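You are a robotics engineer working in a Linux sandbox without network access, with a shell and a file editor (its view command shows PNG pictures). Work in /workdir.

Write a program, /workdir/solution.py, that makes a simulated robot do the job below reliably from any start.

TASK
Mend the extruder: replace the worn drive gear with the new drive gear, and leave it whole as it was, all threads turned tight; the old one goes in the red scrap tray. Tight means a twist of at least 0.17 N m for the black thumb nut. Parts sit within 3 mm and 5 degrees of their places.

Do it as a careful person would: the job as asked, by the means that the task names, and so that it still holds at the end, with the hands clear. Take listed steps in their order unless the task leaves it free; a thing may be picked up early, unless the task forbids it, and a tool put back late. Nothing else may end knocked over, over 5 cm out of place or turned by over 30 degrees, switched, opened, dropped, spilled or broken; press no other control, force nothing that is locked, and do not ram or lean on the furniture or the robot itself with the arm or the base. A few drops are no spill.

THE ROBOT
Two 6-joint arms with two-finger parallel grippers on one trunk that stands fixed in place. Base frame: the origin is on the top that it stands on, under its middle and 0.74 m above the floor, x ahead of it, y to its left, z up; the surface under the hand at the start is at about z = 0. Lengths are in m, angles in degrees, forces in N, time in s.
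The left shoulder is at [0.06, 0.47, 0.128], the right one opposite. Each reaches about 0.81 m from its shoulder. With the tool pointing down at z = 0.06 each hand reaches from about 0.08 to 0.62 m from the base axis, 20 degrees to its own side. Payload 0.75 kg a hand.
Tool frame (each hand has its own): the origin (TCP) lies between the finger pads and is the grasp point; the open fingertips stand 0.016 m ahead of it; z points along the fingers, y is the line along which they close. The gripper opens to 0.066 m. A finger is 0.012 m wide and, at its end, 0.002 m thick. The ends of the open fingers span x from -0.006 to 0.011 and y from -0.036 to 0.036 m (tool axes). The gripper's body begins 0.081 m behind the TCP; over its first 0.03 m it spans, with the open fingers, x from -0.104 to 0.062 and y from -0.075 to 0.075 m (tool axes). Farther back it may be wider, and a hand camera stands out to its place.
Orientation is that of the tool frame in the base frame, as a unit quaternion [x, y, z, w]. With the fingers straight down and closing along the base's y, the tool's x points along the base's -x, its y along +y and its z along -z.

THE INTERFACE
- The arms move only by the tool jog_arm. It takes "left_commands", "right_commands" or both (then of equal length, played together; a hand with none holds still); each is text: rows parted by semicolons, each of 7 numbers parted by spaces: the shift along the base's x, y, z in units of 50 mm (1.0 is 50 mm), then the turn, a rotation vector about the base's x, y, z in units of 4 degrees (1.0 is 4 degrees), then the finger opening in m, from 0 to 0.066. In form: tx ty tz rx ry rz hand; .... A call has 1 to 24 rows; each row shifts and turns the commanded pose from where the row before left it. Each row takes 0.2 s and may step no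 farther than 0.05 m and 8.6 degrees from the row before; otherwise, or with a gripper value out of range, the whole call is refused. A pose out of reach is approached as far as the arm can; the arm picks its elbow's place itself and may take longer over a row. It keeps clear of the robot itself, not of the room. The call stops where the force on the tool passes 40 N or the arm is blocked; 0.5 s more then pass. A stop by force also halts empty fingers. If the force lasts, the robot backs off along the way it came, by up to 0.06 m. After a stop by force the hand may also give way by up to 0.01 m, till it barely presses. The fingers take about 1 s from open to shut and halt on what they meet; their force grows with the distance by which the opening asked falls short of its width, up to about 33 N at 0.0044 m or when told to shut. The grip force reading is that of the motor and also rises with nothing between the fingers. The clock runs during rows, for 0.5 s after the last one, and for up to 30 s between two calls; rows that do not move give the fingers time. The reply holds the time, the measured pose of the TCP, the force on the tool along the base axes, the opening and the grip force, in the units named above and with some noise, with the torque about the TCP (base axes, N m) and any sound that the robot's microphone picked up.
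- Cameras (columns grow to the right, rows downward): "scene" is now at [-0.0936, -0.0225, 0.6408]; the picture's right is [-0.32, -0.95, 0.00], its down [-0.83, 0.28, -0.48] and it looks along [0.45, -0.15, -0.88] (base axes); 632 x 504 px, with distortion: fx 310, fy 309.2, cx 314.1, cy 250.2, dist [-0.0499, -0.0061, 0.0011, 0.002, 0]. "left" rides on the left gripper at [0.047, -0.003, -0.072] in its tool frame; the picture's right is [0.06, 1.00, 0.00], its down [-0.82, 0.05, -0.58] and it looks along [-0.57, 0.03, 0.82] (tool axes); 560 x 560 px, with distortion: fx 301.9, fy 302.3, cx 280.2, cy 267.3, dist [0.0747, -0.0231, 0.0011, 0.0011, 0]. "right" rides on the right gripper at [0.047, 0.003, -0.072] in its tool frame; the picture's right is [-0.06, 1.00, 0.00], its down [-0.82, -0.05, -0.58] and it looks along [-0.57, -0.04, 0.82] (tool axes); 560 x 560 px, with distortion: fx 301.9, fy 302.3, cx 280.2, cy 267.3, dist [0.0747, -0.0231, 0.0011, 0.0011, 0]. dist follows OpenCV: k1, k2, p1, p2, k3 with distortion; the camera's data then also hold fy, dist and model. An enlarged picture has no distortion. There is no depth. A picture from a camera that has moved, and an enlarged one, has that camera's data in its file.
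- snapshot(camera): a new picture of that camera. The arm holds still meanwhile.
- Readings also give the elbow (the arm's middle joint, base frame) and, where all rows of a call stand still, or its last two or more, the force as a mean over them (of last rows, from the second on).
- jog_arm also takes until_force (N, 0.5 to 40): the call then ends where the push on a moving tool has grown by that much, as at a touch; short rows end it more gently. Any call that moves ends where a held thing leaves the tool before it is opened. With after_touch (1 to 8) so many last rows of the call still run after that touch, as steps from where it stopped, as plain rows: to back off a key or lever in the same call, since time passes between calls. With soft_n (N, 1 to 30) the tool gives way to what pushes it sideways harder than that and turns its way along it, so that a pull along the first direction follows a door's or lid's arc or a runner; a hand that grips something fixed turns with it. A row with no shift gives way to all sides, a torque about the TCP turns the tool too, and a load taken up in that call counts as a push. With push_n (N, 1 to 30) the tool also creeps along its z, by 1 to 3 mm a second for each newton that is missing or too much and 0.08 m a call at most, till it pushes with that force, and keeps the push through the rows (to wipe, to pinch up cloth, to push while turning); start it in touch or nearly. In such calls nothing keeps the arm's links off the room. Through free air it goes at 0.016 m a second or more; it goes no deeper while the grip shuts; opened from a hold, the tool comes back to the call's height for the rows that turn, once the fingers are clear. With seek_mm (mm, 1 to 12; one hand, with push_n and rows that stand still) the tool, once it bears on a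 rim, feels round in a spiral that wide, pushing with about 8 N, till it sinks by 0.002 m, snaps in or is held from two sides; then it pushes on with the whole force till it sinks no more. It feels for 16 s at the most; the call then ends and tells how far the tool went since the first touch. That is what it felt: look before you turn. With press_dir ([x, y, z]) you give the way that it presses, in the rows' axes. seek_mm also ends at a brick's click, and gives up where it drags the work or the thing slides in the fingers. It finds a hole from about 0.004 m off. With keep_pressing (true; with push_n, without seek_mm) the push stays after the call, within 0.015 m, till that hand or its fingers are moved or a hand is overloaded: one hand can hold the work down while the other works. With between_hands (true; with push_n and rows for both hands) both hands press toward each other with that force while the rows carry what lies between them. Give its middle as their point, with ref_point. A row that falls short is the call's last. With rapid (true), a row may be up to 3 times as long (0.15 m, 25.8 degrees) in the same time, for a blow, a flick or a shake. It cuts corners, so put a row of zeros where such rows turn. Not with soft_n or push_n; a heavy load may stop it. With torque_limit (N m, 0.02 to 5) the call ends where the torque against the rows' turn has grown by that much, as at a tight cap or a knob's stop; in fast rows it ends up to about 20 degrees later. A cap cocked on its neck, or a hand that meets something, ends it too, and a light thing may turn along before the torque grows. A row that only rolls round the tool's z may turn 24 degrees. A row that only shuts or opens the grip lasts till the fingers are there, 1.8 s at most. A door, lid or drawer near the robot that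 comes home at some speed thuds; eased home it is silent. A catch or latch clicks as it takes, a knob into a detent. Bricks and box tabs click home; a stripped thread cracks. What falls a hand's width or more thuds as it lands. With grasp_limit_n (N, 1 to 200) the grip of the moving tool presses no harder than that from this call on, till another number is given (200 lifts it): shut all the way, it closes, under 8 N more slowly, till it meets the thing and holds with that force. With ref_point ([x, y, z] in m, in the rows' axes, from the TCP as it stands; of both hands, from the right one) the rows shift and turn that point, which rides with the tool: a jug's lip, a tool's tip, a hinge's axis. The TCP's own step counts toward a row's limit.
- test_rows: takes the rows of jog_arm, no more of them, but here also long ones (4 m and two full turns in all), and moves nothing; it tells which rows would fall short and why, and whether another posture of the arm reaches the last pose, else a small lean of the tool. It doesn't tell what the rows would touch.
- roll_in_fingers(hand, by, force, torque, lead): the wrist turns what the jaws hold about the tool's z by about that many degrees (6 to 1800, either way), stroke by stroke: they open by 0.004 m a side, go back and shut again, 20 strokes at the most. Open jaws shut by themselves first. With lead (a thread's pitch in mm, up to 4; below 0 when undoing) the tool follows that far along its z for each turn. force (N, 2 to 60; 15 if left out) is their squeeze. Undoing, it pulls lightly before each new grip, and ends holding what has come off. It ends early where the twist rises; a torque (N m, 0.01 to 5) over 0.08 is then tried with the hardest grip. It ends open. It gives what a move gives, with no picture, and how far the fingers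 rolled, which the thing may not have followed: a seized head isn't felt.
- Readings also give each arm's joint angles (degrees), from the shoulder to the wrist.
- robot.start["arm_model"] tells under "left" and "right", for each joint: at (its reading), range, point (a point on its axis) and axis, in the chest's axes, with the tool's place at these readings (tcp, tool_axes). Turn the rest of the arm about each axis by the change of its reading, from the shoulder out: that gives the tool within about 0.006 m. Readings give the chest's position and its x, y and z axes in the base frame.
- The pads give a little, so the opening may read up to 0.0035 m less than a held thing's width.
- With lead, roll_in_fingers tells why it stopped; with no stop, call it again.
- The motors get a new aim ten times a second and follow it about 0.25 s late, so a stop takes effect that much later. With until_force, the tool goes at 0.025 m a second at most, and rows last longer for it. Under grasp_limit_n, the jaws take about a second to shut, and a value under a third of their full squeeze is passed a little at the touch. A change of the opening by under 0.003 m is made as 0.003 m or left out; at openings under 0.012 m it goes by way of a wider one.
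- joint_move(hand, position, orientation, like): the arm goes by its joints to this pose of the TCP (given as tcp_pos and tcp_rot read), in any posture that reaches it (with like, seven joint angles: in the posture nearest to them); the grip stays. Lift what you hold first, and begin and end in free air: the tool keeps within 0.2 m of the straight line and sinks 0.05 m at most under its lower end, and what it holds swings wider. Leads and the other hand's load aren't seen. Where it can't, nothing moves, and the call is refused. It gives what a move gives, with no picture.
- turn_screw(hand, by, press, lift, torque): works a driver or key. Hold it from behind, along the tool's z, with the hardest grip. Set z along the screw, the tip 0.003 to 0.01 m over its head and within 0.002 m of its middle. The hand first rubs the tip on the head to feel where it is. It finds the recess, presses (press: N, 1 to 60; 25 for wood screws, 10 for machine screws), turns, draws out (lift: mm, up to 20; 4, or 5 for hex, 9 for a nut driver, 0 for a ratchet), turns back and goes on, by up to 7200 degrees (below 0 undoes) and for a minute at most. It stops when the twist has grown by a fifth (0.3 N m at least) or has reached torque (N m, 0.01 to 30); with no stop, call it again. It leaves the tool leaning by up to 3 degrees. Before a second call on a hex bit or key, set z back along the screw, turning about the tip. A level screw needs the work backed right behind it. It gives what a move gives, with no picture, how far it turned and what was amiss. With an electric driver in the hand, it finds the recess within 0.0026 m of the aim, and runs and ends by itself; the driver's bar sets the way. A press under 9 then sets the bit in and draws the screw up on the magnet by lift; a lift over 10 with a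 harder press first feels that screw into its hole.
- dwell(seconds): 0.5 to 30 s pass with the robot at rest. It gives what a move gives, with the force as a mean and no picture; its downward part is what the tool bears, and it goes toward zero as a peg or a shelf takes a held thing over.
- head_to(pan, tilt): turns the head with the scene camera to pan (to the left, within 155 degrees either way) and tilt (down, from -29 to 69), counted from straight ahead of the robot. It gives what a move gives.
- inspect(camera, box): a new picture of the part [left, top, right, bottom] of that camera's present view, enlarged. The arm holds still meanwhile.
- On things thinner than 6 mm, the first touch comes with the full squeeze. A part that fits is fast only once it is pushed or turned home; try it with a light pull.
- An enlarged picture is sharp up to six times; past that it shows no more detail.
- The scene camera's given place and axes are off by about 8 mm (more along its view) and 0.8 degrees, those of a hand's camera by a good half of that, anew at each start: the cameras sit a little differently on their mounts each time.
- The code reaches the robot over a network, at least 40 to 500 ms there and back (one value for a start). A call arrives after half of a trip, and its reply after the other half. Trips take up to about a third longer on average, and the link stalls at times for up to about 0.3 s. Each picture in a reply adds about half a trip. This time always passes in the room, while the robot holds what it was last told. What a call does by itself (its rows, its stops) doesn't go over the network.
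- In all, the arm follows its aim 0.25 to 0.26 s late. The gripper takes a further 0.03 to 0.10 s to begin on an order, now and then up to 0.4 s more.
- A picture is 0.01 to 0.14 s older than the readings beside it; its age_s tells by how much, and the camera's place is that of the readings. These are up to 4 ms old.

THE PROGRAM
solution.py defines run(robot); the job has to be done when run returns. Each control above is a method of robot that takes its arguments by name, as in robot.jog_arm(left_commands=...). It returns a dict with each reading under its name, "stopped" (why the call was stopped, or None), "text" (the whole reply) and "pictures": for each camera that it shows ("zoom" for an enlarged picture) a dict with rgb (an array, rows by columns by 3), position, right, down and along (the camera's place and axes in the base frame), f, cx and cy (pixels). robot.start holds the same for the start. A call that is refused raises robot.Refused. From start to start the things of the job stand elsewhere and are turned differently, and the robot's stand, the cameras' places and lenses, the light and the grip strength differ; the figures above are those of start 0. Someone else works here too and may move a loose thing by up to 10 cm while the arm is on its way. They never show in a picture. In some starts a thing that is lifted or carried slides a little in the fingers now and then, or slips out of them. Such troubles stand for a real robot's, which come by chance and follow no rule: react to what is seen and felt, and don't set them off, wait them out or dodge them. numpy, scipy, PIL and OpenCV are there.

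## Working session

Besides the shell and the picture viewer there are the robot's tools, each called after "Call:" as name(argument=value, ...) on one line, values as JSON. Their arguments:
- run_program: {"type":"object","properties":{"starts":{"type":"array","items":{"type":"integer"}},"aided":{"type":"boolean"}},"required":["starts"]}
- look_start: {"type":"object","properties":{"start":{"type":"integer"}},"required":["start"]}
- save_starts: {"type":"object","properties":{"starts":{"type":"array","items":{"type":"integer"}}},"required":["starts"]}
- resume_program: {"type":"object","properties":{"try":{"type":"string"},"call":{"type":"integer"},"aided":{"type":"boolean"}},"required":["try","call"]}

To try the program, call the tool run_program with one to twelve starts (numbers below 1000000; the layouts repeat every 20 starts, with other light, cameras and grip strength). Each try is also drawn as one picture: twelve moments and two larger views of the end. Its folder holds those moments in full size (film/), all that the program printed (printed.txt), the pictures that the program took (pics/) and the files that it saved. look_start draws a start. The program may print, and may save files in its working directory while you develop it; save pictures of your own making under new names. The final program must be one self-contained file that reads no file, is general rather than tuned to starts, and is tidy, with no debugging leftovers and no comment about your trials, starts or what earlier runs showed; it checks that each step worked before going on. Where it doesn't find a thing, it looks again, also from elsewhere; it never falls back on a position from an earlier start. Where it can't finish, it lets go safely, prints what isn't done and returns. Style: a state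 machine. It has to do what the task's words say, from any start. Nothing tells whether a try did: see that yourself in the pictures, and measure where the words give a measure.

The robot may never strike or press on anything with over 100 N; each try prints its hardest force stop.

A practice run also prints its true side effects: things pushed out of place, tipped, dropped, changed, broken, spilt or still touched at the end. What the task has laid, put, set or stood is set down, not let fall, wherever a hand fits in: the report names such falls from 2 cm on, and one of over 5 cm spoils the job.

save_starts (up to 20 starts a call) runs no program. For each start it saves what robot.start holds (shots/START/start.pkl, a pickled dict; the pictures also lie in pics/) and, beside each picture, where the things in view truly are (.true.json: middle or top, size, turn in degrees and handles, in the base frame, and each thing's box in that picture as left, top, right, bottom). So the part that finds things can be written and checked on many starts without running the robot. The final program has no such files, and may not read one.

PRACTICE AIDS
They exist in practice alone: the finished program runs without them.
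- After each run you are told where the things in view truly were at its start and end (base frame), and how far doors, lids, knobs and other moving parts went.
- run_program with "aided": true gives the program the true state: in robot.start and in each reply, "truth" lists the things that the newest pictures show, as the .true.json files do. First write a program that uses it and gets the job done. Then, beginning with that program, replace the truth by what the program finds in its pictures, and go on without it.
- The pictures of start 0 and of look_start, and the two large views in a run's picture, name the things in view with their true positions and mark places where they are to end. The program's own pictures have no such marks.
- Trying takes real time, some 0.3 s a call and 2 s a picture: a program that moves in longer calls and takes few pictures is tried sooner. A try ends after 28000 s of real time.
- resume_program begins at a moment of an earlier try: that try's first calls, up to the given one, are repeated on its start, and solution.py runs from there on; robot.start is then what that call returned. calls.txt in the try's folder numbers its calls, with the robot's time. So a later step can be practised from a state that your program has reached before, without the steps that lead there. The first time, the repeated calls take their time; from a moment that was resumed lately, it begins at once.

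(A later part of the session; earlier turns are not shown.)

```bash
cd /workdir && sed -n 420,901p src/e_job.py
```

```text
    def calibrate(self, arm):
        before, sightings, doubt = self.extruder, [], 5 if self.calibrated else 10
        arm.opening, arm.calibration = 0.04, np.zeros(12)
        for distance, roll, lean in ((90, 0, 0), (60, 120, 20), (55, 0, 25), (60, -120, 5)):
            self.travel(arm, self.viewpoint(arm, apply(self.extruder, [0, 0, 0.09]), distance, roll, lean))
            view = self.see_extruder(arm, (20, 10, 8, 8)[len(sightings)])
            sightings.append((arm.q, inv(view.pose) @ self.extruder))
            self.extruder, misfit = arm.calibrate(sightings, before, doubt)
        shift = (self.extruder - before)[:3, 3]
        if misfit > 2.5 or (norm(shift) > 0.025 and not self.setbacks):
            raise Setback("the views of the extruder do not agree")
        self.extruder, misfit = arm.calibrate(sightings, before, doubt, arm.sight_fingers())
        if misfit > 2.5:
            self.extruder, _ = arm.calibrate(sightings, before, doubt)
        if not self.calibrated:
            self.scene_shift = shift
            for T in (self.scene.pose, *self.trays.values(), *self.places.values()):
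                T[:3, 3] += shift
            self.find_leaflet()
        arm.calibrated = True

    def find_part(self, view, part, guess, doubt, reach=0):
        """The part's pose and the score of the fit, trying each phase of its teeth."""
        search = Search(view, part.shape, guess, np.array([0, 0, part.height * MM]), doubt)
        starts = [search.swung(guess, z=part.tooth * k / 4) for k in ((-2, -1, 0, 1) if part.tooth else (0,))]
        best = likeliest(search.fit(T, (7, 5, 3.5, 2.5, 2, 1.5, 1.5)) for T in starts)
        if reach and best[1] < 0.7:
            if not part.tooth:
                starts = [search.swung(guess, z=yaw) for yaw in np.arange(-2 * doubt[5], 2 * doubt[5] + 1, 4)]
            best = likeliest([best, search.scan(starts, reach, 8)])
        other = likeliest(search.fit_anew(T) for T in part.lookalikes(best[0]))
        return other if other[1] > max(best[1] + 0.05, part.good) else best

    def see_part(self, arm, part, goal, reach):
        """Look at a part that lies about. Returns the goal for the tool, corrected; none if the part has moved."""
        before = self.places[part]
        level = np.abs(before[2, :3]) < 0.7
        doubt = (*np.where(level, 12 if reach else 2, 2), *np.where(level & [1, 1, not part.tooth], 1.2, 8))
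        view = arm.look(part.middle(before), 100 if part.tooth and not reach else 150)
        T, score = self.find_part(view, part, before, doubt, reach)
        if part is COVER and tilt(T) > 20:
            score *= self.credit(Search(view, part.shape, T, part.middle(at()), doubt), part, T)
        if score < part.good - 0.05:
            T, score = likeliest([(T, score), self.identify(view, part, part.middle(before))])
        if score < part.good - (0.17 if part.tooth else 0.1):
            self.lose(part, before)
            return None
        T = part.aligned(T, before)
        self.note(part, T)
        return T @ inv(before) @ goal if apart(T, before) < 8 and norm(gap(T, before)[3:]) < 15 else None

    def height_on_post(self, view, part, near=0, spread=2):
        """How high (mm) the part sits over its seat, or None if it is not on its post."""
        seat = self.extruder @ part.seat
        fits = [self.find_part(view, part, raised(seat, z), (0.3, 0.3, 3, 0.5, 0.5, 8 if part.tooth else 0.5))
                for z in np.arange(max(near - spread, 0), near + spread + 0.1, 2)]
        T, score = likeliest(fits)
        miss = (inv(seat) @ T)[:3, 3] / MM
        return max(miss[2], 0) if score > (0.35 if part.tooth else 0.48) and norm(miss[:2]) < 2 else None

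    def is_seated(self, part):
        """Heights show badly from above, so look at the part at a slant; if it seems high, from other sides too."""
        views = (self.overlook(self.nearer_arm(part), [part], roll, 25) for roll in (0, 50, -50))
        heights = (self.height_on_post(view, part) for view in views)
        return any(height is not None and height < SEATED for height in heights)

    def found_on_post(self, part):
        """Look whether the part sits on its post. If so it joins the stack, unless it is upside down."""
        view = self.overlook(self.nearer_arm(part), [part])
        if part.tooth:
            inverted = self.extruder @ part.seat @ at(z=part.height) @ turned(y=180)
            if self.find_part(view, part, inverted, (0.3, 0.3, 0.5, 0.5, 0.5, 8))[1] > 0.36:
                self.note(part, inverted)
                return True
        height = self.height_on_post(view, part, part.entry / 2, part.entry / 2)
        if height is None:
            return False
        self.stack.append(part)
        self.lost.pop(part)
        self.rise = height
        if part is not NUT and (height < SEATED or self.is_seated(part)):
            self.rise = 0
        return True

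    # ---- moving about

    def nearer_arm(self, part):
        return min(self.arms, key=lambda arm: norm((self.extruder @ part.seat)[:3, 3] - arm.base))

    def room(self, T):
        """The distance (mm) from the gripper's body at T to the nearest obstacle or the table."""
        points = self.obstacles if self.extruder is None else np.r_[self.obstacles, apply(self.extruder, CORE)]
        local = apply(inv(T), points) / MM
        lowest = T[2, 3] / MM + np.minimum(T[2, :3] * GRIPPER_LOW, T[2, :3] * GRIPPER_HIGH).sum()
        return min(norm(np.maximum(np.maximum(GRIPPER_LOW - local, local - GRIPPER_HIGH), 0), axis=1).min(), lowest + 8)

    def cost(self, arm, T):
        """How badly T suits the arm, as a place to work at and to lift from."""
        crowding = max(ROOM + 8 - self.room(T), 0) / 4
        return arm.strain(T) + arm.strain(self.aloft(T)) / 3 + crowding ** 2

    @staticmethod
    def aloft(T):
        return raised(T, max(TRAVEL - T[2, 3] / MM, 0))

    def viewpoint(self, arm, point, distance, roll=0, lean=0):
        """A pose that points the tool at a point from so far (mm), leaning outwards or rolled as much as it needs."""
        x, y, _ = point - arm.base
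        outward = upright(point, np.degrees(np.arctan2(y, x)))
        options = [(outward @ turned(y=180 - more) @ turned(z=roll + other) @ at(z=-distance), (more - lean) / 8 + abs(other) / 10)
                   for more in range(lean, 61, 5) for other in (0, -45, 45, -90, 90)]
        return min(options, key=lambda option: self.cost(arm, option[0]) + option[1])[0]

    def hover(self, spot):
        """Bring the nearer hand high over the spot and return its arm, unless it cannot get there."""
        arm = min(self.arms, key=lambda arm: norm(spot - arm.base))
        T = self.aloft(self.viewpoint(arm, np.array([max(spot[0], 0.05), spot[1], 0]), 155))
        if self.cost(arm, T) > 20 or not self.way(arm, T):
            return None
        self.make_way(arm)
        self.travel(arm, T)
        return arm

    def way(self, arm, T):
        """Stops from over the hand to over T: straight across, or by a detour where the hand turns. None if all are tight."""
        up, over = self.aloft(arm.pose), self.aloft(T)
        enough = min(ROOM, self.room(up) - 3, self.room(over) - 3)
        spots = [(x, np.copysign(y, arm.base[1]), max(up[2, 3], over[2, 3])) for x, y in ((0.2, 0.15), (0.24, 0.34))]
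        ways = [[over]] + [[pose(up[:3, :3], spot), pose(over[:3, :3], spot), over] for spot in spots]

        def tightest(stops):
            across = arm.route([up, *stops])[len(arm.route([up])):]
            return min(enough, *(self.room(arm.forward(q + arm.calibration[:6])[0]) for q in across))

        best = max(ways, key=tightest)
        return best if tightest(best) >= min(enough, 15) else None

    def travel(self, arm, T):
        """Up, across and down to T."""
        up, across = self.aloft(arm.pose), self.way(arm, T)
        if across is None:
            raise Setback(f"the {arm.side} arm has no clear way")
        if up[2, 3] - arm.pose[2, 3] > 4 * MM:
            arm.go(up, step=15)
        arm.anchor()
        arm.go(*across, T, step=30)

    def rest(self, arm):
        T = pose(turn([0, 180, 0]), [0.28, np.copysign(0.34, arm.base[1]), 0.2])
        if norm(gap(arm.pose, T)[:3]) > 50:
            self.travel(arm, T)

    # ---- handling parts

    def easiest(self, arm, part, poses):
        """The cost and the pose, among these, at which the arm is most at ease and the open fingers most free."""
        things = [(shape, T, 0) for shape, T in self.standing(part) if apart(T, poses[0]) < 170]
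        things += [(LEAFLET, self.leaflet, 6)] * (self.leaflet is not None)
        fingers = finger_points(part.width + 16)

        def cost(P):
            total = self.cost(arm, P) + abs(arm.roll(P) - arm.roll()) / 200
            for shape, T, margin in things if np.isfinite(total) else ():
                points = apply(P, fingers)
                free = shape.clearance(apply(inv(T), np.r_[points, points + [0, 0, 0.02]])).min() - margin
                total += (max(9 - free, 0) / 5) ** 2 + (max(2 - free, 0) / 0.7) ** 2
            return total

        return cheapest((cost(P), P) for P in poses)

    def seating(self, arm, part, in_hand):
        """The cost and the tool's pose for bringing the part to its seat as it lies in the hand."""
        if part.slant(in_hand, 0) > 62:
            return np.inf, None
        yaws = range(0, 360, 15) if part.tooth else (0,)
        return self.easiest(arm, part, [self.extruder @ part.seat @ turned(z=yaw) @ inv(in_hand) for yaw in yaws])

    def plan_pick(self, part):
        """The arm and the tool's pose that suit the part best, both where it lies and for what comes next."""
        options, T = [], self.places[part]
        for arm in self.arms:
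            for group in part.grasps(T, 0.9 * part.hole):
                cost, goal = self.easiest(arm, part, group)
                if np.isfinite(cost):
                    in_hand = inv(goal) @ T
                    later = part.slant(in_hand, part.lean) / 6
                    if part is not WORN_GEAR:
                        later = min(later + self.seating(arm, part, in_hand)[0], 35 + part.best_rest(in_hand)[0])
                    options.append((cost + later + tilt(turned(y=180) @ goal) / 100, (arm, goal)))
        if not options:
            raise Setback(f"no arm reaches the {part.name}")
        return cheapest(options)[1]

    def shut_on(self, arm, part, T):
        arm.set_fingers(0)
        in_hand = inv(arm.pose) @ T
        if abs(arm.width - part.span(in_hand)) > 3:
            arm.set_fingers(part.width + 18)
            raise Setback(f"the fingers missed the {part.name}")
        in_hand[1, 3] -= part.middle(in_hand)[1]
        self.hold(arm, part, in_hand)

    def let_go(self):
        """Open the fingers and lift them clear. The part counts as missing until it has been seen."""
        arm, part = self.holder, self.held
        arm.set_fingers(round(arm.width) + 14)
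        self.lost[part] = arm.pose @ self.in_hand
        self.holder = self.held = None
        arm.go(raised(arm.pose, 25), step=8)

    def see_held(self, view=None):
        """Measure how the part lies in the fingers, where it may have slid or swung. Is it still well held?"""
        arm, part = self.holder, self.held
        if arm.empty:
            raise Setback(f"the {part.name} slipped out of the fingers")
        guess, pads = arm.pose @ part.squared(self.in_hand), arm.pose @ at(PAD, 0, TIPS - 4)
        view = view or arm.look(guess[:3, 3], 100 if part.tooth else 190)
        best, doubt = (guess, 0), (1.5, 1.5, 2, 2.5, 5, 8 if part.tooth else 1)
        for swing, slide in SLIPS:
            start = raised(pads @ turned(y=swing) @ inv(pads) @ guess, slide)
            best = likeliest([best, self.find_part(view, part, start, doubt, 10)])
            if best[1] > part.good:
                break
        for _ in range(4):
            starts = [best[0] @ at(z=part.height) @ turned(y=swing) @ at(z=-part.height) for swing in (0, -6, 6)]
            better = likeliest(self.find_part(view, part, start, doubt) for start in starts)
            if better[1] < best[1] + 0.018:
                break
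            best = better
        if best[1] < part.good - 0.15:
            return False
        self.in_hand = inv(arm.pose) @ best[0]
        return -1 < (inv(best[0]) @ pads)[2, 3] / MM < part.height + 1

    def review_grip(self, view=None):
        self.ready = self.see_held(view) and np.isfinite(self.easiest(self.holder, self.held, [self.over_seat(0)])[0])
        return self.ready

    def draw_off(self):
        """Lift the held part straight up until it is clear of the posts; the extruder has to stay down."""
        arm, part = self.holder, self.held
        start, standing, stalls = arm.pose, self.extruder, 0
        while (left := part.entry + 8 - self.off_seat()[2]) > 3:
            height = gap(start, arm.pose)[2]
            stopped = arm.push(raised(start, height + min(left + 3, 10) + 2 * stalls), step=5)
            stalls += gap(start, arm.pose)[2] < height + 2
            if stopped or stalls > 3:
                raise Setback(f"the {part.name} does not lift off")
        self.see_held()
        self.see_extruder(arm, 3)
        if gap(standing, self.extruder)[2] > 6:
            arm.push(start, step=5)
            self.extruder = standing
            raise Setback(f"the {part.name} takes the extruder along")

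    def free_spots(self):
        """Bare places on the table, each with a penalty for being crowded or awkward to reach."""
        taken = [(self.extruder, 160), *[(T, 120) for T in self.trays.values()], *[(T, 85) for T in self.places.values()]]
        tall = self.obstacles[self.obstacles[:, 2] > 0.05]
        around = np.array([[x, y, 0] for x in np.linspace(-0.05, 0.05, 9) for y in np.linspace(-0.05, 0.05, 9)])

        def cost(spot):
            pixels = np.clip(self.scene.project(spot + around), 0, self.scene.size - 1).astype(int)
            colours = self.scene.balanced[pixels[:, 1], pixels[:, 0]]
            odd = (colours.max(axis=1) > 1.3 * colours.min(axis=1)) | (abs(np.log(colours[:, 1] / np.median(colours[:, 1]))) > 0.4)
            crowding = sum(max(radius - apart(spot, T), 0) for T, radius in taken) * MM
            free = norm((tall - spot)[:, :2], axis=1).min()
            crowding += max(0.16 - free, 0) + max(0.22 - free, 0) / 10
            reaches = [norm((spot - arm.base)[:2]) for arm in (self.holder, self.nearer_arm(self.held))]
            awkward = max(0.28 - min(reaches), max(reaches) - 0.48, 0)
            return 20 * odd.mean() + 100 * crowding + 30 * awkward + norm(spot - self.extruder[:3, 3])

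        spots = []
        for spot in sorted((np.array([x, y, 0]) for x in np.arange(0.04, 0.42, 0.02) for y in np.arange(-0.36, 0.37, 0.02)), key=cost):
            if len(spots) < 30 and all(apart(spot, other) > 35 for other in spots):
                spots.append(spot)
        return [(cost(spot), spot) for spot in spots]

    def put_down(self, spots):
        """Set the held part down, as upright as the grip allows, on the best of the spots."""
        arm, part = self.holder, self.held
        lean = part.best_rest(self.in_hand)[1]
        tipping = 35 if part is COVER and part.span(self.in_hand) < part.width else 0     # from its edge it then drops flat

        def resting(spot, yaw):
            R = turned(z=yaw) @ turned(x=tipping) @ turned(y=180 - lean)
            return part.stood(R @ self.in_hand, spot) @ R

        def cost(spot, yaw):
            P = resting(spot, yaw)
            T, total = P @ self.in_hand, self.cost(arm, P) + abs(arm.roll(P) - arm.roll()) / 200
            if part.attitude(T) == 1 and part in (NUT, NEW_GEAR):    # an arm has to get at its top to right it
                righting = upright(part.middle(T), np.degrees(np.arctan2(-T[1, 2], -T[0, 2]))) @ turned(y=140) @ at(z=-12)
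                total += min(40, *[self.cost(other, righting) for other in self.arms])
            return total

        _, place = cheapest((penalty + cost(spot, yaw), (spot, yaw)) for penalty, spot in spots for yaw in range(0, 360, 15))
        self.travel(arm, raised(resting(*place), 22))
        self.see_held()
        lean = np.clip(part.best_rest(self.in_hand)[1], lean - 15, lean + 15)
        self.set_down(resting(*place))

    def set_down(self, goal):
        """Lower the tool towards the goal until the part bears on something, let go, and see that it stays there."""
        arm, part = self.holder, self.held
        arm.go(raised(goal, 6), step=8)
        stalls = 0
        for _ in range(10):
            height = gap(goal, arm.pose)[2]
            stopped = arm.push(raised(goal, height - 2.5 - 1.5 * stalls))
            stalls = stalls + 1 if height - gap(goal, arm.pose)[2] < 1 else 0
            if stopped or stalls > (0 if height < 1 else 1 if height < 6 else 2):    # higher up it may be mere friction
                break
        self.let_go()
        self.note(part, self.lost[part])
        self.see_part(arm, part, goal, 10)

    def over_seat(self, height, shift=(0, 0), swivel=0):
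        """The tool's pose that holds the part so high over its seat, shifted (mm) or turned about its post."""
        part = self.held
        seat = self.extruder @ part.seat
        if part.tooth:
            swivel = heading(inv(seat) @ self.holder.pose @ self.in_hand)
        return at(*shift, height) @ seat @ at(part.hole) @ turned(z=swivel) @ at(-part.hole) @ inv(self.in_hand)

    def off_seat(self):
        """The shift (mm) and turn of the held part's hole from its seat."""
        hole = self.in_hand @ at(self.held.hole)
        return gap(self.over_seat(0) @ hole, self.holder.pose @ hole)

    def engage(self):
        """Feel for the post with light touches round the place where the camera puts it, as long as the grip is good."""
        arm, part = self.holder, self.held
        outward = unit((self.extruder[:3, 3] - arm.base)[:2])
        for touch in range(16):
            if touch % 4 == 0:
                arm.go(self.over_seat(part.entry + 14), self.over_seat(part.entry + 6), step=8)
                view = self.see_extruder(arm, 0.8, point=(arm.pose @ self.in_hand)[:3, 3])
                if not self.review_grip(view if part.tooth else None):
                    return
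            spread = min(0.12 * touch, 1.0)
            shift = self.random.normal(size=2) * spread
            arm.settle(self.over_seat(part.entry + 2.5, shift), 0.35, 2, 5)
            stalls = 0
            while stalls < 3 and (height := min(self.off_seat()[2], part.entry + 1)) > part.entry - 4.2:
                rubs = [0] if stalls == 0 else np.array([1, -1, 0]) * (0.5 * stalls + 0.5 * spread)
                stopped = arm.push(*[self.over_seat(height - 4, shift + rub * outward) for rub in rubs], step=1.5)
                stalls += 3 if stopped else height - self.off_seat()[2] < 0.8
            if not self.review_grip() or self.off_seat()[2] < part.entry - 3.2:
                return
            arm.go(raised(arm.pose, part.entry + 5 - self.off_seat()[2]), step=8)
        raise Setback(f"the {part.name} does not go on its post")

    def lower(self):
        """Slide the engaged part down as far as it goes, wiggling it where it catches."""
        arm, part = self.holder, self.held
        floor = 7 if part is NUT else 0
        shift, stalls = np.clip(self.off_seat()[:2], -1, 1) / 2, 0
        for _ in range(40):
            height = self.off_seat()[2]
            if height < floor + min(1.8 * stalls, 3.6) or stalls > (3 if part.tooth else 12) or arm.empty:
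                return
            if stalls % 4 == 2:
                self.see_held()
            wiggle = self.random.normal(size=(2, 3)) * min(0.4 * stalls, 1.5)
            arm.push(*[self.over_seat(max(height - 5, floor - 2.5), shift + w[:2] / 2, w[2]) for w in wiggle], step=2.5)
            stalls = stalls + 1 if height - self.off_seat()[2] < 0.8 else 0

    def leave_on_post(self):
        part = self.held
        self.let_go()
        if not self.found_on_post(part):
            raise Setback(f"the {part.name} is not on its post")

    # ---- turning the nut

    def at_nut(self, yaw, offset=0.5):
        """The tool's pose for turning the nut, whose axis lies at this offset along the tool's x."""
        nut = raised(self.extruder @ NUT.seat, self.rise)
        return nut @ turned(z=yaw - heading(nut)) @ at(z=NUT.waist - 4 + TIPS) @ turned(y=180) @ at(-offset)

    def stroke(self, arm):
        """The ends of the longest run of headings that the wrist and the obstacles allow, in anticlockwise order."""
        yaws = np.arange(-150, 151, 7.5) - arm.roll(self.at_nut(0))
        rooms = np.array([self.room(self.at_nut(yaw)) for yaw in yaws])
        for margin in (ROOM, ROOM - 3, ROOM - 6):
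            clear = rooms >= min(margin, np.percentile(rooms, 65))
            runs = np.split(np.arange(len(yaws)), np.flatnonzero(np.diff(clear)) + 1)
            first, last = yaws[max((run for run in runs if clear[run[0]]), key=len)[[0, -1]]]
            if last - first >= 150:
                break
        return first, last

    def approach_nut(self, arm):
        self.rise = self.height_on_post(self.overlook(arm), NUT, 5, 5)
        if self.rise is None:
            self.lose(NUT, self.extruder @ NUT.seat)
            raise Setback("the nut is not on its stud")
        arm.opening = NUT_OPENING * MM
        self.travel(arm, raised(self.at_nut(np.mean(self.stroke(arm))), 28))
        self.see_extruder(arm, 3, [NUT])
        self.unturned = self.extruder
        arm.descend(self.at_nut(np.mean(self.stroke(arm))), 2)

    @staticmethod
    def release_nut(arm):
        if not arm.opening:
            arm.push(arm.pose, hold=1)
            arm.set_fingers(NUT_OPENING)

    def grip_nut(self, arm, yaw, offset=0.5):
        """Swing the open fingers round to the heading and shut them on the nut. Returns its pose in the hand."""
        self.release_nut(arm)
        if (low := gap(arm.pose, self.at_nut(yaw))[2]) > 2.5:
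            arm.go(raised(arm.pose, low))
        if arm.spin(arm.roll(self.at_nut(yaw)) - arm.roll()):
            raise Setback("the hand cannot swing round the nut")
        height = self.height_on_post(self.see_extruder(arm, 3, [NUT]), NUT, self.rise, 0)
        self.rise = self.rise if height is None else height
        arm.settle(self.at_nut(yaw, offset))
        arm.set_fingers(0)
        if abs(arm.width - NUT.width) > 3:
            raise Setback("the fingers missed the nut")
        in_hand = inv(arm.pose) @ raised(self.extruder @ NUT.seat, self.rise)
        in_hand[1, 3] = 0
        return in_hand

    def turn_nut(self, arm, angle, press, **options):
        """Bear down by press (mm) and turn the gripped nut anticlockwise, steering against any creep of the extruder.

        Returns how far the nut should have risen, and any stop.
        """
        creep = gap(self.unturned @ NUT.seat, self.extruder @ NUT.seat)[:2]
        back = -creep * np.clip(0.6 * (norm(creep) - 1.5), 0, 4) / (norm(creep) + 1e-6)
        arm.push(at(*back, -press) @ arm.pose, hold=1)
        roll = arm.roll()
        stopped = arm.spin(angle, **options)
        rise = (arm.roll() - roll) / 360 * THREAD_PITCH
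        self.rise = max(self.rise + rise, 0)
        return rise, stopped

    def undo_nut(self, arm):
        """Turn the nut back until it is off the thread, and keep hold of it. Returns its pose in the hand."""
        undone = self.rise
        for _ in range(MAX_STROKES):
            first, last = self.stroke(arm)
            if undone > THREAD_LENGTH + 0.3 and self.rise > THREAD_LENGTH - 1.4:
                in_hand = self.grip_nut(arm, last, PAD)
                if self.comes_along(arm, in_hand):
                    return in_hand
            in_hand, start = self.grip_nut(arm, first), arm.pose
            undone += self.turn_nut(arm, last - first, press=0)[0]
            if self.rise > THREAD_LENGTH - 1.4 and gap(start, arm.pose)[2] > 2.5:    # the hand has sprung up with it
                return in_hand
        raise Setback("the nut does not come off")

    def comes_along(self, arm, in_hand):
        """Pull lightly: does the gripped nut rise from the extruder? If not, go back down."""
        start = arm.pose
        if not arm.push(raised(start, 7)) and arm.width > NUT.width - 3:
            self.see_extruder(arm, 3, [NUT])
            if gap(self.extruder @ NUT.seat, arm.pose @ in_hand)[2] > self.rise + 2.2:
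                return True
        arm.push(start)
        return False

    def twist_home(self, arm, first, last):
        """Turn the seated nut on in small steps until the twist shows that it is tight."""
        self.grip_nut(arm, min(last, (first + last) / 2 + 55), 1.5)
        twists, steady = [0], np.zeros(1)
        for _ in np.arange(4, min(last - first, 110), 4):
            if steady[-1] > TIGHT or (steady[:-15] > SNUG).any() or arm.spin(-4, hold=1):
                break
            twists.append(arm.twist)
            steady = np.convolve(twists, [0.5, 0.5], "valid")
        print(f"  twist on the nut: {steady.max():.2f} N m")
        self.release_nut(arm)
        return steady.max() > SNUG


def run(robot):
    Job(robot).run()
```

```bash
cd /workdir && cat src/c_things.py src/a_geometry.py
```

```text
# ------------------------------------------------------------------ the things

PAD = 3.5            # middle of the finger pads along the tool's x
TIPS = 16            # the fingertips along the tool's z
MIDDLE = at(z=80)    # middle of the stack, in the extruder's frame


def body_shape():
    """The extruder without its loose parts; x runs from the pin past the shaft to the stud."""
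    shape = Shape()
    shape.box((-65, -50, 0), (65, 50, 11.6), radius=0.6, step=3)
    shape.box((-27.35, -27.35, 11.6), (27.35, 27.35, 22.4))
    shape.box((-21, -21, 8), (21, 21, 52), edges=False)
    shape.box((-31.05, -21, 51.8), (31.05, 21, 57.7), radius=1.4)
    for x, y in ((1, 1), (1, -1), (-1, 1), (-1, -1)):
        shape.ring(15.55 * x, 15.55 * y, 58.2, 2.42, 12)
    for x, radius, foot, top in ((-24, 3.05, 79.5, 87.9), (0, 2.55, 62, 87.9), (24, 3.05, 79.5, 102.4)):
        shape.rod(x, 0, foot, top - 3, radius)
        shape.ring(x, 0, top, 1.95, 16)
    for x in (-24, 24):
        shape.rod(x, 0, 58, 78.8, 4.5, weight=0.3)
    shape.ring(-12.9, 0, 64, 4.7, weight=0.5)
    return shape


def cover_shape():
    shape = Shape()
    shape.box((-34, -15, 0), (34, 15, 10))
    for x in (-24, 0, 24):
        shape.bore(x, 0, 10, 3.25)
    return shape


def nut_shape():
    shape = Shape()
    shape.wheel(24, 11.6, 12.25, 5, 14, hub=7.4, step=0.5)
    shape.bore(0, 0, 14, 3.3)
    return shape


def gear_shape():
    shape = Shape()
    shape.wheel(17, 9.05, 10.8, 9, 20, hub=6.45, step=0.7)
    shape.bore(0, 0, 20, 2.75, weight=2)
    return shape


def leaflet_shape():
    """The leaning board of the leaflet, from the middle of its foot."""
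    shape = Shape()
    corners = np.array([[0, -210, 0], [0, 210, 0], [140, 210, 265], [140, -210, 265]])
    for a, b in zip(corners, np.roll(corners, -1, axis=0)):
        shape.line(a, b, step=12)
    shape.solid([*corners + [0.5, 0, 0], *corners * [0, 1, 0] + [190, 0, 0]])
    return shape


def finger_shape(opening):
    shape = Shape()
    y = opening / MM / 2 - 0.05
    a, b, c = np.array([[PAD + 5.04, y, TIPS], [PAD - 5.04, y, TIPS], [PAD + 5.04, y + 1.6, TIPS]])
    inner, outer = np.array([-7.8, 2.2, -22]), np.array([4, 10.5, -22])
    roots = [b + 2.5 * inner, c + 2.5 * outer, a + [10, 5.5, -55], b + [-19.5, 26.25, -55]]
    for side in (-1, 1):
        mirror = np.array([1, side, 1])
        for start, end, step in ((a, b, 0.6), (a, c, 0.35), (b, b + inner, 1), (c, c + 0.7 * outer, 1)):
            shape.line(start * mirror, end * mirror, step=step, trim=step)
        shape.solid(np.array([a, b, c, *roots]) * mirror + [0, 0.1 * side, -0.1])
    return shape


def finger_points(opening):
    """Points all over the fingers when they are so far (mm) apart."""
    tip = np.array([[[x, y, 0] for x in np.linspace(-5, 5, 6)] for y in (0, 1.6)]).reshape(-1, 3)
    root = np.array([[[x, y, -55] for x in np.linspace(-24.5, 15, 6)] for y in (5.5, 28)]).reshape(-1, 3)
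    points = np.vstack([tip + u * (root - tip) for u in np.linspace(0, 1, 15)]) + [PAD, opening / 2, TIPS]
    return np.r_[points, points * [1, -1, 1]] * MM


def red(r, g, b):
    return (r > 1.5 * g) & (r > 1.35 * b)


def crimson(r, g, b):
    return red(r, g, b) & (g < 1.35 * b)


def blue(r, g, b):
    return (b > 1.5 * r) & (b > 1.15 * g)


def gold(r, g, b):
    return (r > 1.5 * b) & (g > 1.25 * b) & (g > 0.55 * r)


def dark(r, g, b):
    return np.clip(2 - 2.4 * np.maximum(np.maximum(r, g), b), 0, 1)


@dataclass(eq=False)
class Tray:
    colour: object
    side: float
    height: float
    floor: float

    @cached_property
    def shape(self):
        """Its walls."""
        shape, half = Shape(), self.side / 2
        for inner, outer in ((-half, 5 - half), (half - 5, half)):
            shape.box((inner, -half, -9), (outer, half, self.height), edges=False)
            shape.box((-half, inner, -9), (half, outer, self.height), edges=False)
        return shape


@dataclass(eq=False)
class Part:
    name: str
    shape: Shape
    colour: object
    seat: np.ndarray     # its pose in the extruder's frame
    entry: float         # height over the seat at which it meets the tip of its post
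    height: float
    width: float
    waist: float         # the height at which it is gripped
    lean: float = 0      # of the tool that fits it, by preference
    tooth: float = 0     # angle from tooth to tooth; none if it is not round
    hole: float = 0      # the hole that meets its post first, along its x
    good: float = 0.67   # the score of a good fit

    def middle(self, T):
        return apply(T, [0, 0, self.height * MM / 2])

    def foot(self, T):
        """The point under its middle, as low as its lowest edge."""
        return np.r_[self.middle(T)[:2], apply(T, np.array(self.shape.marks)[:, :3])[:, 2].min()]

    def stood(self, T, spot):
        """The shift that brings the part from T to rest on the spot."""
        return pose(position=spot - self.foot(T))

    def span(self, in_hand):
        """Its width (mm) between the fingers."""
        return self.height if abs(in_hand[1, 2]) > 0.7 else self.width

    def aligned(self, T, like):
        """Of the poses that look the same as T, the one that is turned least from another."""
        if self.tooth:
            return T @ turned(z=heading(inv(T) @ like))
        twins = [T @ at(z=self.height / 2) @ turned(*axis) @ at(z=-self.height / 2) for axis in 180 * np.eye(4)[:, :3]]
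        return min((twin for twin in twins if tilt(twin) < 135), key=lambda twin: norm(gap(twin, like)[3:]))

    def lookalikes(self, T):
        """The poses one hole along from T, which explain many of the same edges."""
        return [T @ at(x) for x in (-self.hole, self.hole) if x and self.attitude(T) != 1]

    def squared(self, in_hand):
        """Its pose in the hand, turned by whole teeth so that its y lies along the fingers' closing line."""
        yaw = np.degrees(np.arctan2(-in_hand[1, 0], in_hand[1, 1]))
        return in_hand @ turned(z=self.tooth * round(yaw / self.tooth)) if self.tooth else in_hand

    @staticmethod
    def attitude(T):
        """0 if it is upright, 1 if it lies on its side, 2 if it is upside down."""
        return round(tilt(T) / 90)

    def attitudes(self):
        """The ways in which it can lie on a flat top."""
        if not self.tooth:
            return [turned(z=yaw) @ turned(x=roll) for yaw in range(0, 180, 5) for roll in (0, 90)]
        standing = [turned(y=flip) @ turned(z=self.tooth * k / 3) for flip in (0, 180) for k in range(3)]
        return standing + [turned(z=yaw) @ turned(y=90) for yaw in np.arange(0, 360, 7.5)]

    def grasps(self, T, along=0):
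        """Poses of the tool that grip the part at T, in groups that differ only by a turn about its axis."""
        attitude, bottom = self.attitude(T), self.foot(T)[2]
        flanks = [(self.waist, [0]), (self.waist, [180])]
        if attitude == 1:
            groups = [(self.height / 2, [90, 270]), *(flanks if self.tooth else ())]
        else:
            groups = [(self.waist, range(0, 360, 15))] if self.tooth else flanks
        for lean in sorted({self.lean, 0, *range(-35, 46, 10)}):
            lowest = bottom / MM + 2 + 4 * np.cos(np.radians(lean)) + 5 * abs(np.sin(np.radians(lean)))
            for height, yaws in groups:
                pads = T @ at(along, 0, height) @ turned(z=rolled(T) * (attitude == 1)) @ turned(y=-90 * attitude)
                pads = raised(pads, max(lowest - pads[2, 3] / MM, 0))
                yield [pads @ turned(z=yaw) @ turned(y=180 - lean) @ at(-PAD, 0, 4 - TIPS) for yaw in yaws]

    @staticmethod
    def slant(in_hand, lean):
        """By how much the held part is off upright when the tool leans so."""
        return tilt(turned(y=180 - lean) @ in_hand)

    def best_rest(self, in_hand):
        """How far from upright the held part can be set down, as a penalty, and the lean of the tool that does it."""
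        options = []
        for lean in range(-35, 46):
            T = turned(y=180 - lean) @ in_hand
            attitude = self.attitude(T)
            slope = 0 if self.tooth else 20 * abs(T[2, 0])
            options.append((25 * attitude + (tilt(T) / 3 - 30 * attitude) ** 2 + slope + abs(lean) / 100, lean))
        return min(options)


OVERHEAD = -28           # the lean that puts the hand's camera on the axis of what it holds
BODY, LEAFLET = body_shape(), leaflet_shape()
SCRAP_TRAY, PARTS_TRAY = Tray(red, 112, 25, 4), Tray(blue, 102, 11, 6)
NUT = Part("thumb nut", nut_shape(), dark, at(24, 0, 89), 13, 14, 23.4, 9.5, OVERHEAD, 15, good=0.57)
COVER = Part("cover", cover_shape(), crimson, at(0, 0, 79), 23, 10, 29.6, 6, hole=24)
WORN_GEAR = Part("worn gear", gear_shape(), dark, at(0, 0, 58), 29.5, 20, 20.4, 13.5, 0, 360 / 17)
NEW_GEAR = Part("new gear", gear_shape(), gold, at(0, 0, 58), 29.5, 20, 20.4, 14, OVERHEAD, 360 / 17)
"""Replace the extruder's worn drive gear with the new one.

The scene camera finds the things; the hand cameras then fit edge models to them,
which also calibrates each arm. A state machine takes the extruder apart, scraps the
worn gear and rebuilds the stack, looking before and after every step.

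Poses are 4x4 matrices in metres. Angles are in degrees, small lengths in millimetres.
"""
from dataclasses import dataclass, replace
from functools import cached_property, reduce
from itertools import product

import cv2
import numpy as np
from numpy.linalg import inv, norm
from scipy.ndimage import median_filter
from scipy.spatial import ConvexHull
from scipy.spatial.transform import Rotation

MM = 1e-3


class Setback(Exception):
    """A step did not go as it should; the job regroups and looks again."""


# ------------------------------------------------------------------ geometry

def turn(vector):
    return Rotation.from_rotvec(vector, degrees=True).as_matrix()


def rotvec(matrix):
    return Rotation.from_matrix(matrix).as_rotvec(degrees=True)


def pose(rotation=np.eye(3), position=(0, 0, 0)):
    T = np.eye(4)
    T[:3, :3], T[:3, 3] = rotation, position
    return T


def at(x=0, y=0, z=0):
    return pose(position=np.array([x, y, z]) * MM)


def turned(x=0, y=0, z=0):
    return pose(turn([x, y, z]))


def upright(position, yaw):
    return pose(turn([0, 0, yaw]), position)


def raised(T, millimetres):
    return at(z=millimetres) @ T


def apply(T, points):
    return np.asarray(points) @ T[:3, :3].T + T[:3, 3]


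def unit(vectors):
    return vectors / norm(vectors, axis=-1, keepdims=True)


def gap(A, B):
    """The shift (mm) and turn (degrees) from pose A to pose B, along the outer axes."""
    return np.r_[(B[:3, 3] - A[:3, 3]) / MM, rotvec(B[:3, :3] @ A[:3, :3].T)]


def moved(T, step):
    return pose(turn(step[3:]) @ T[:3, :3], T[:3, 3] + step[:3] * MM)


def heading(T):
    return np.degrees(np.arctan2(T[1, 0] - T[0, 1], T[0, 0] + T[1, 1]))


def tilt(T):
    return np.degrees(np.arccos(np.clip(T[2, 2], -1, 1)))


def rolled(T):
    """The turn about its own z that points the x of a lying pose down."""
    return np.degrees(np.arctan2(-T[2, 1], -T[2, 0]))


def apart(a, b):
    """The level distance (mm) between two points or poses."""
    a, b = (x[:2, 3] if x.ndim == 2 else x[:2] for x in (a, b))
    return norm(a - b) / MM


def wrapped(angle):
    return (angle + 180) % 360 - 180


def angle_about(axis, a, b):
    """The turn about the axis that takes direction a towards direction b."""
    return np.degrees(np.arctan2(axis @ np.cross(a, b), a @ b - (a @ axis) * (b @ axis)))


def cheapest(options):
    """Of pairs of a cost and a thing, the one that costs least."""
    return min(options, key=lambda option: option[0], default=(np.inf, None))


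def likeliest(fits):
    """Of pairs of a pose and a score, the one that scores best."""
    return max(fits, key=lambda fit: fit[1], default=(None, 0))


def ranked(fits):
    return sorted(fits, key=lambda fit: -fit[1])


def variances(*sigmas):
    return np.diag(np.square(np.hstack(sigmas).astype(float)))
```

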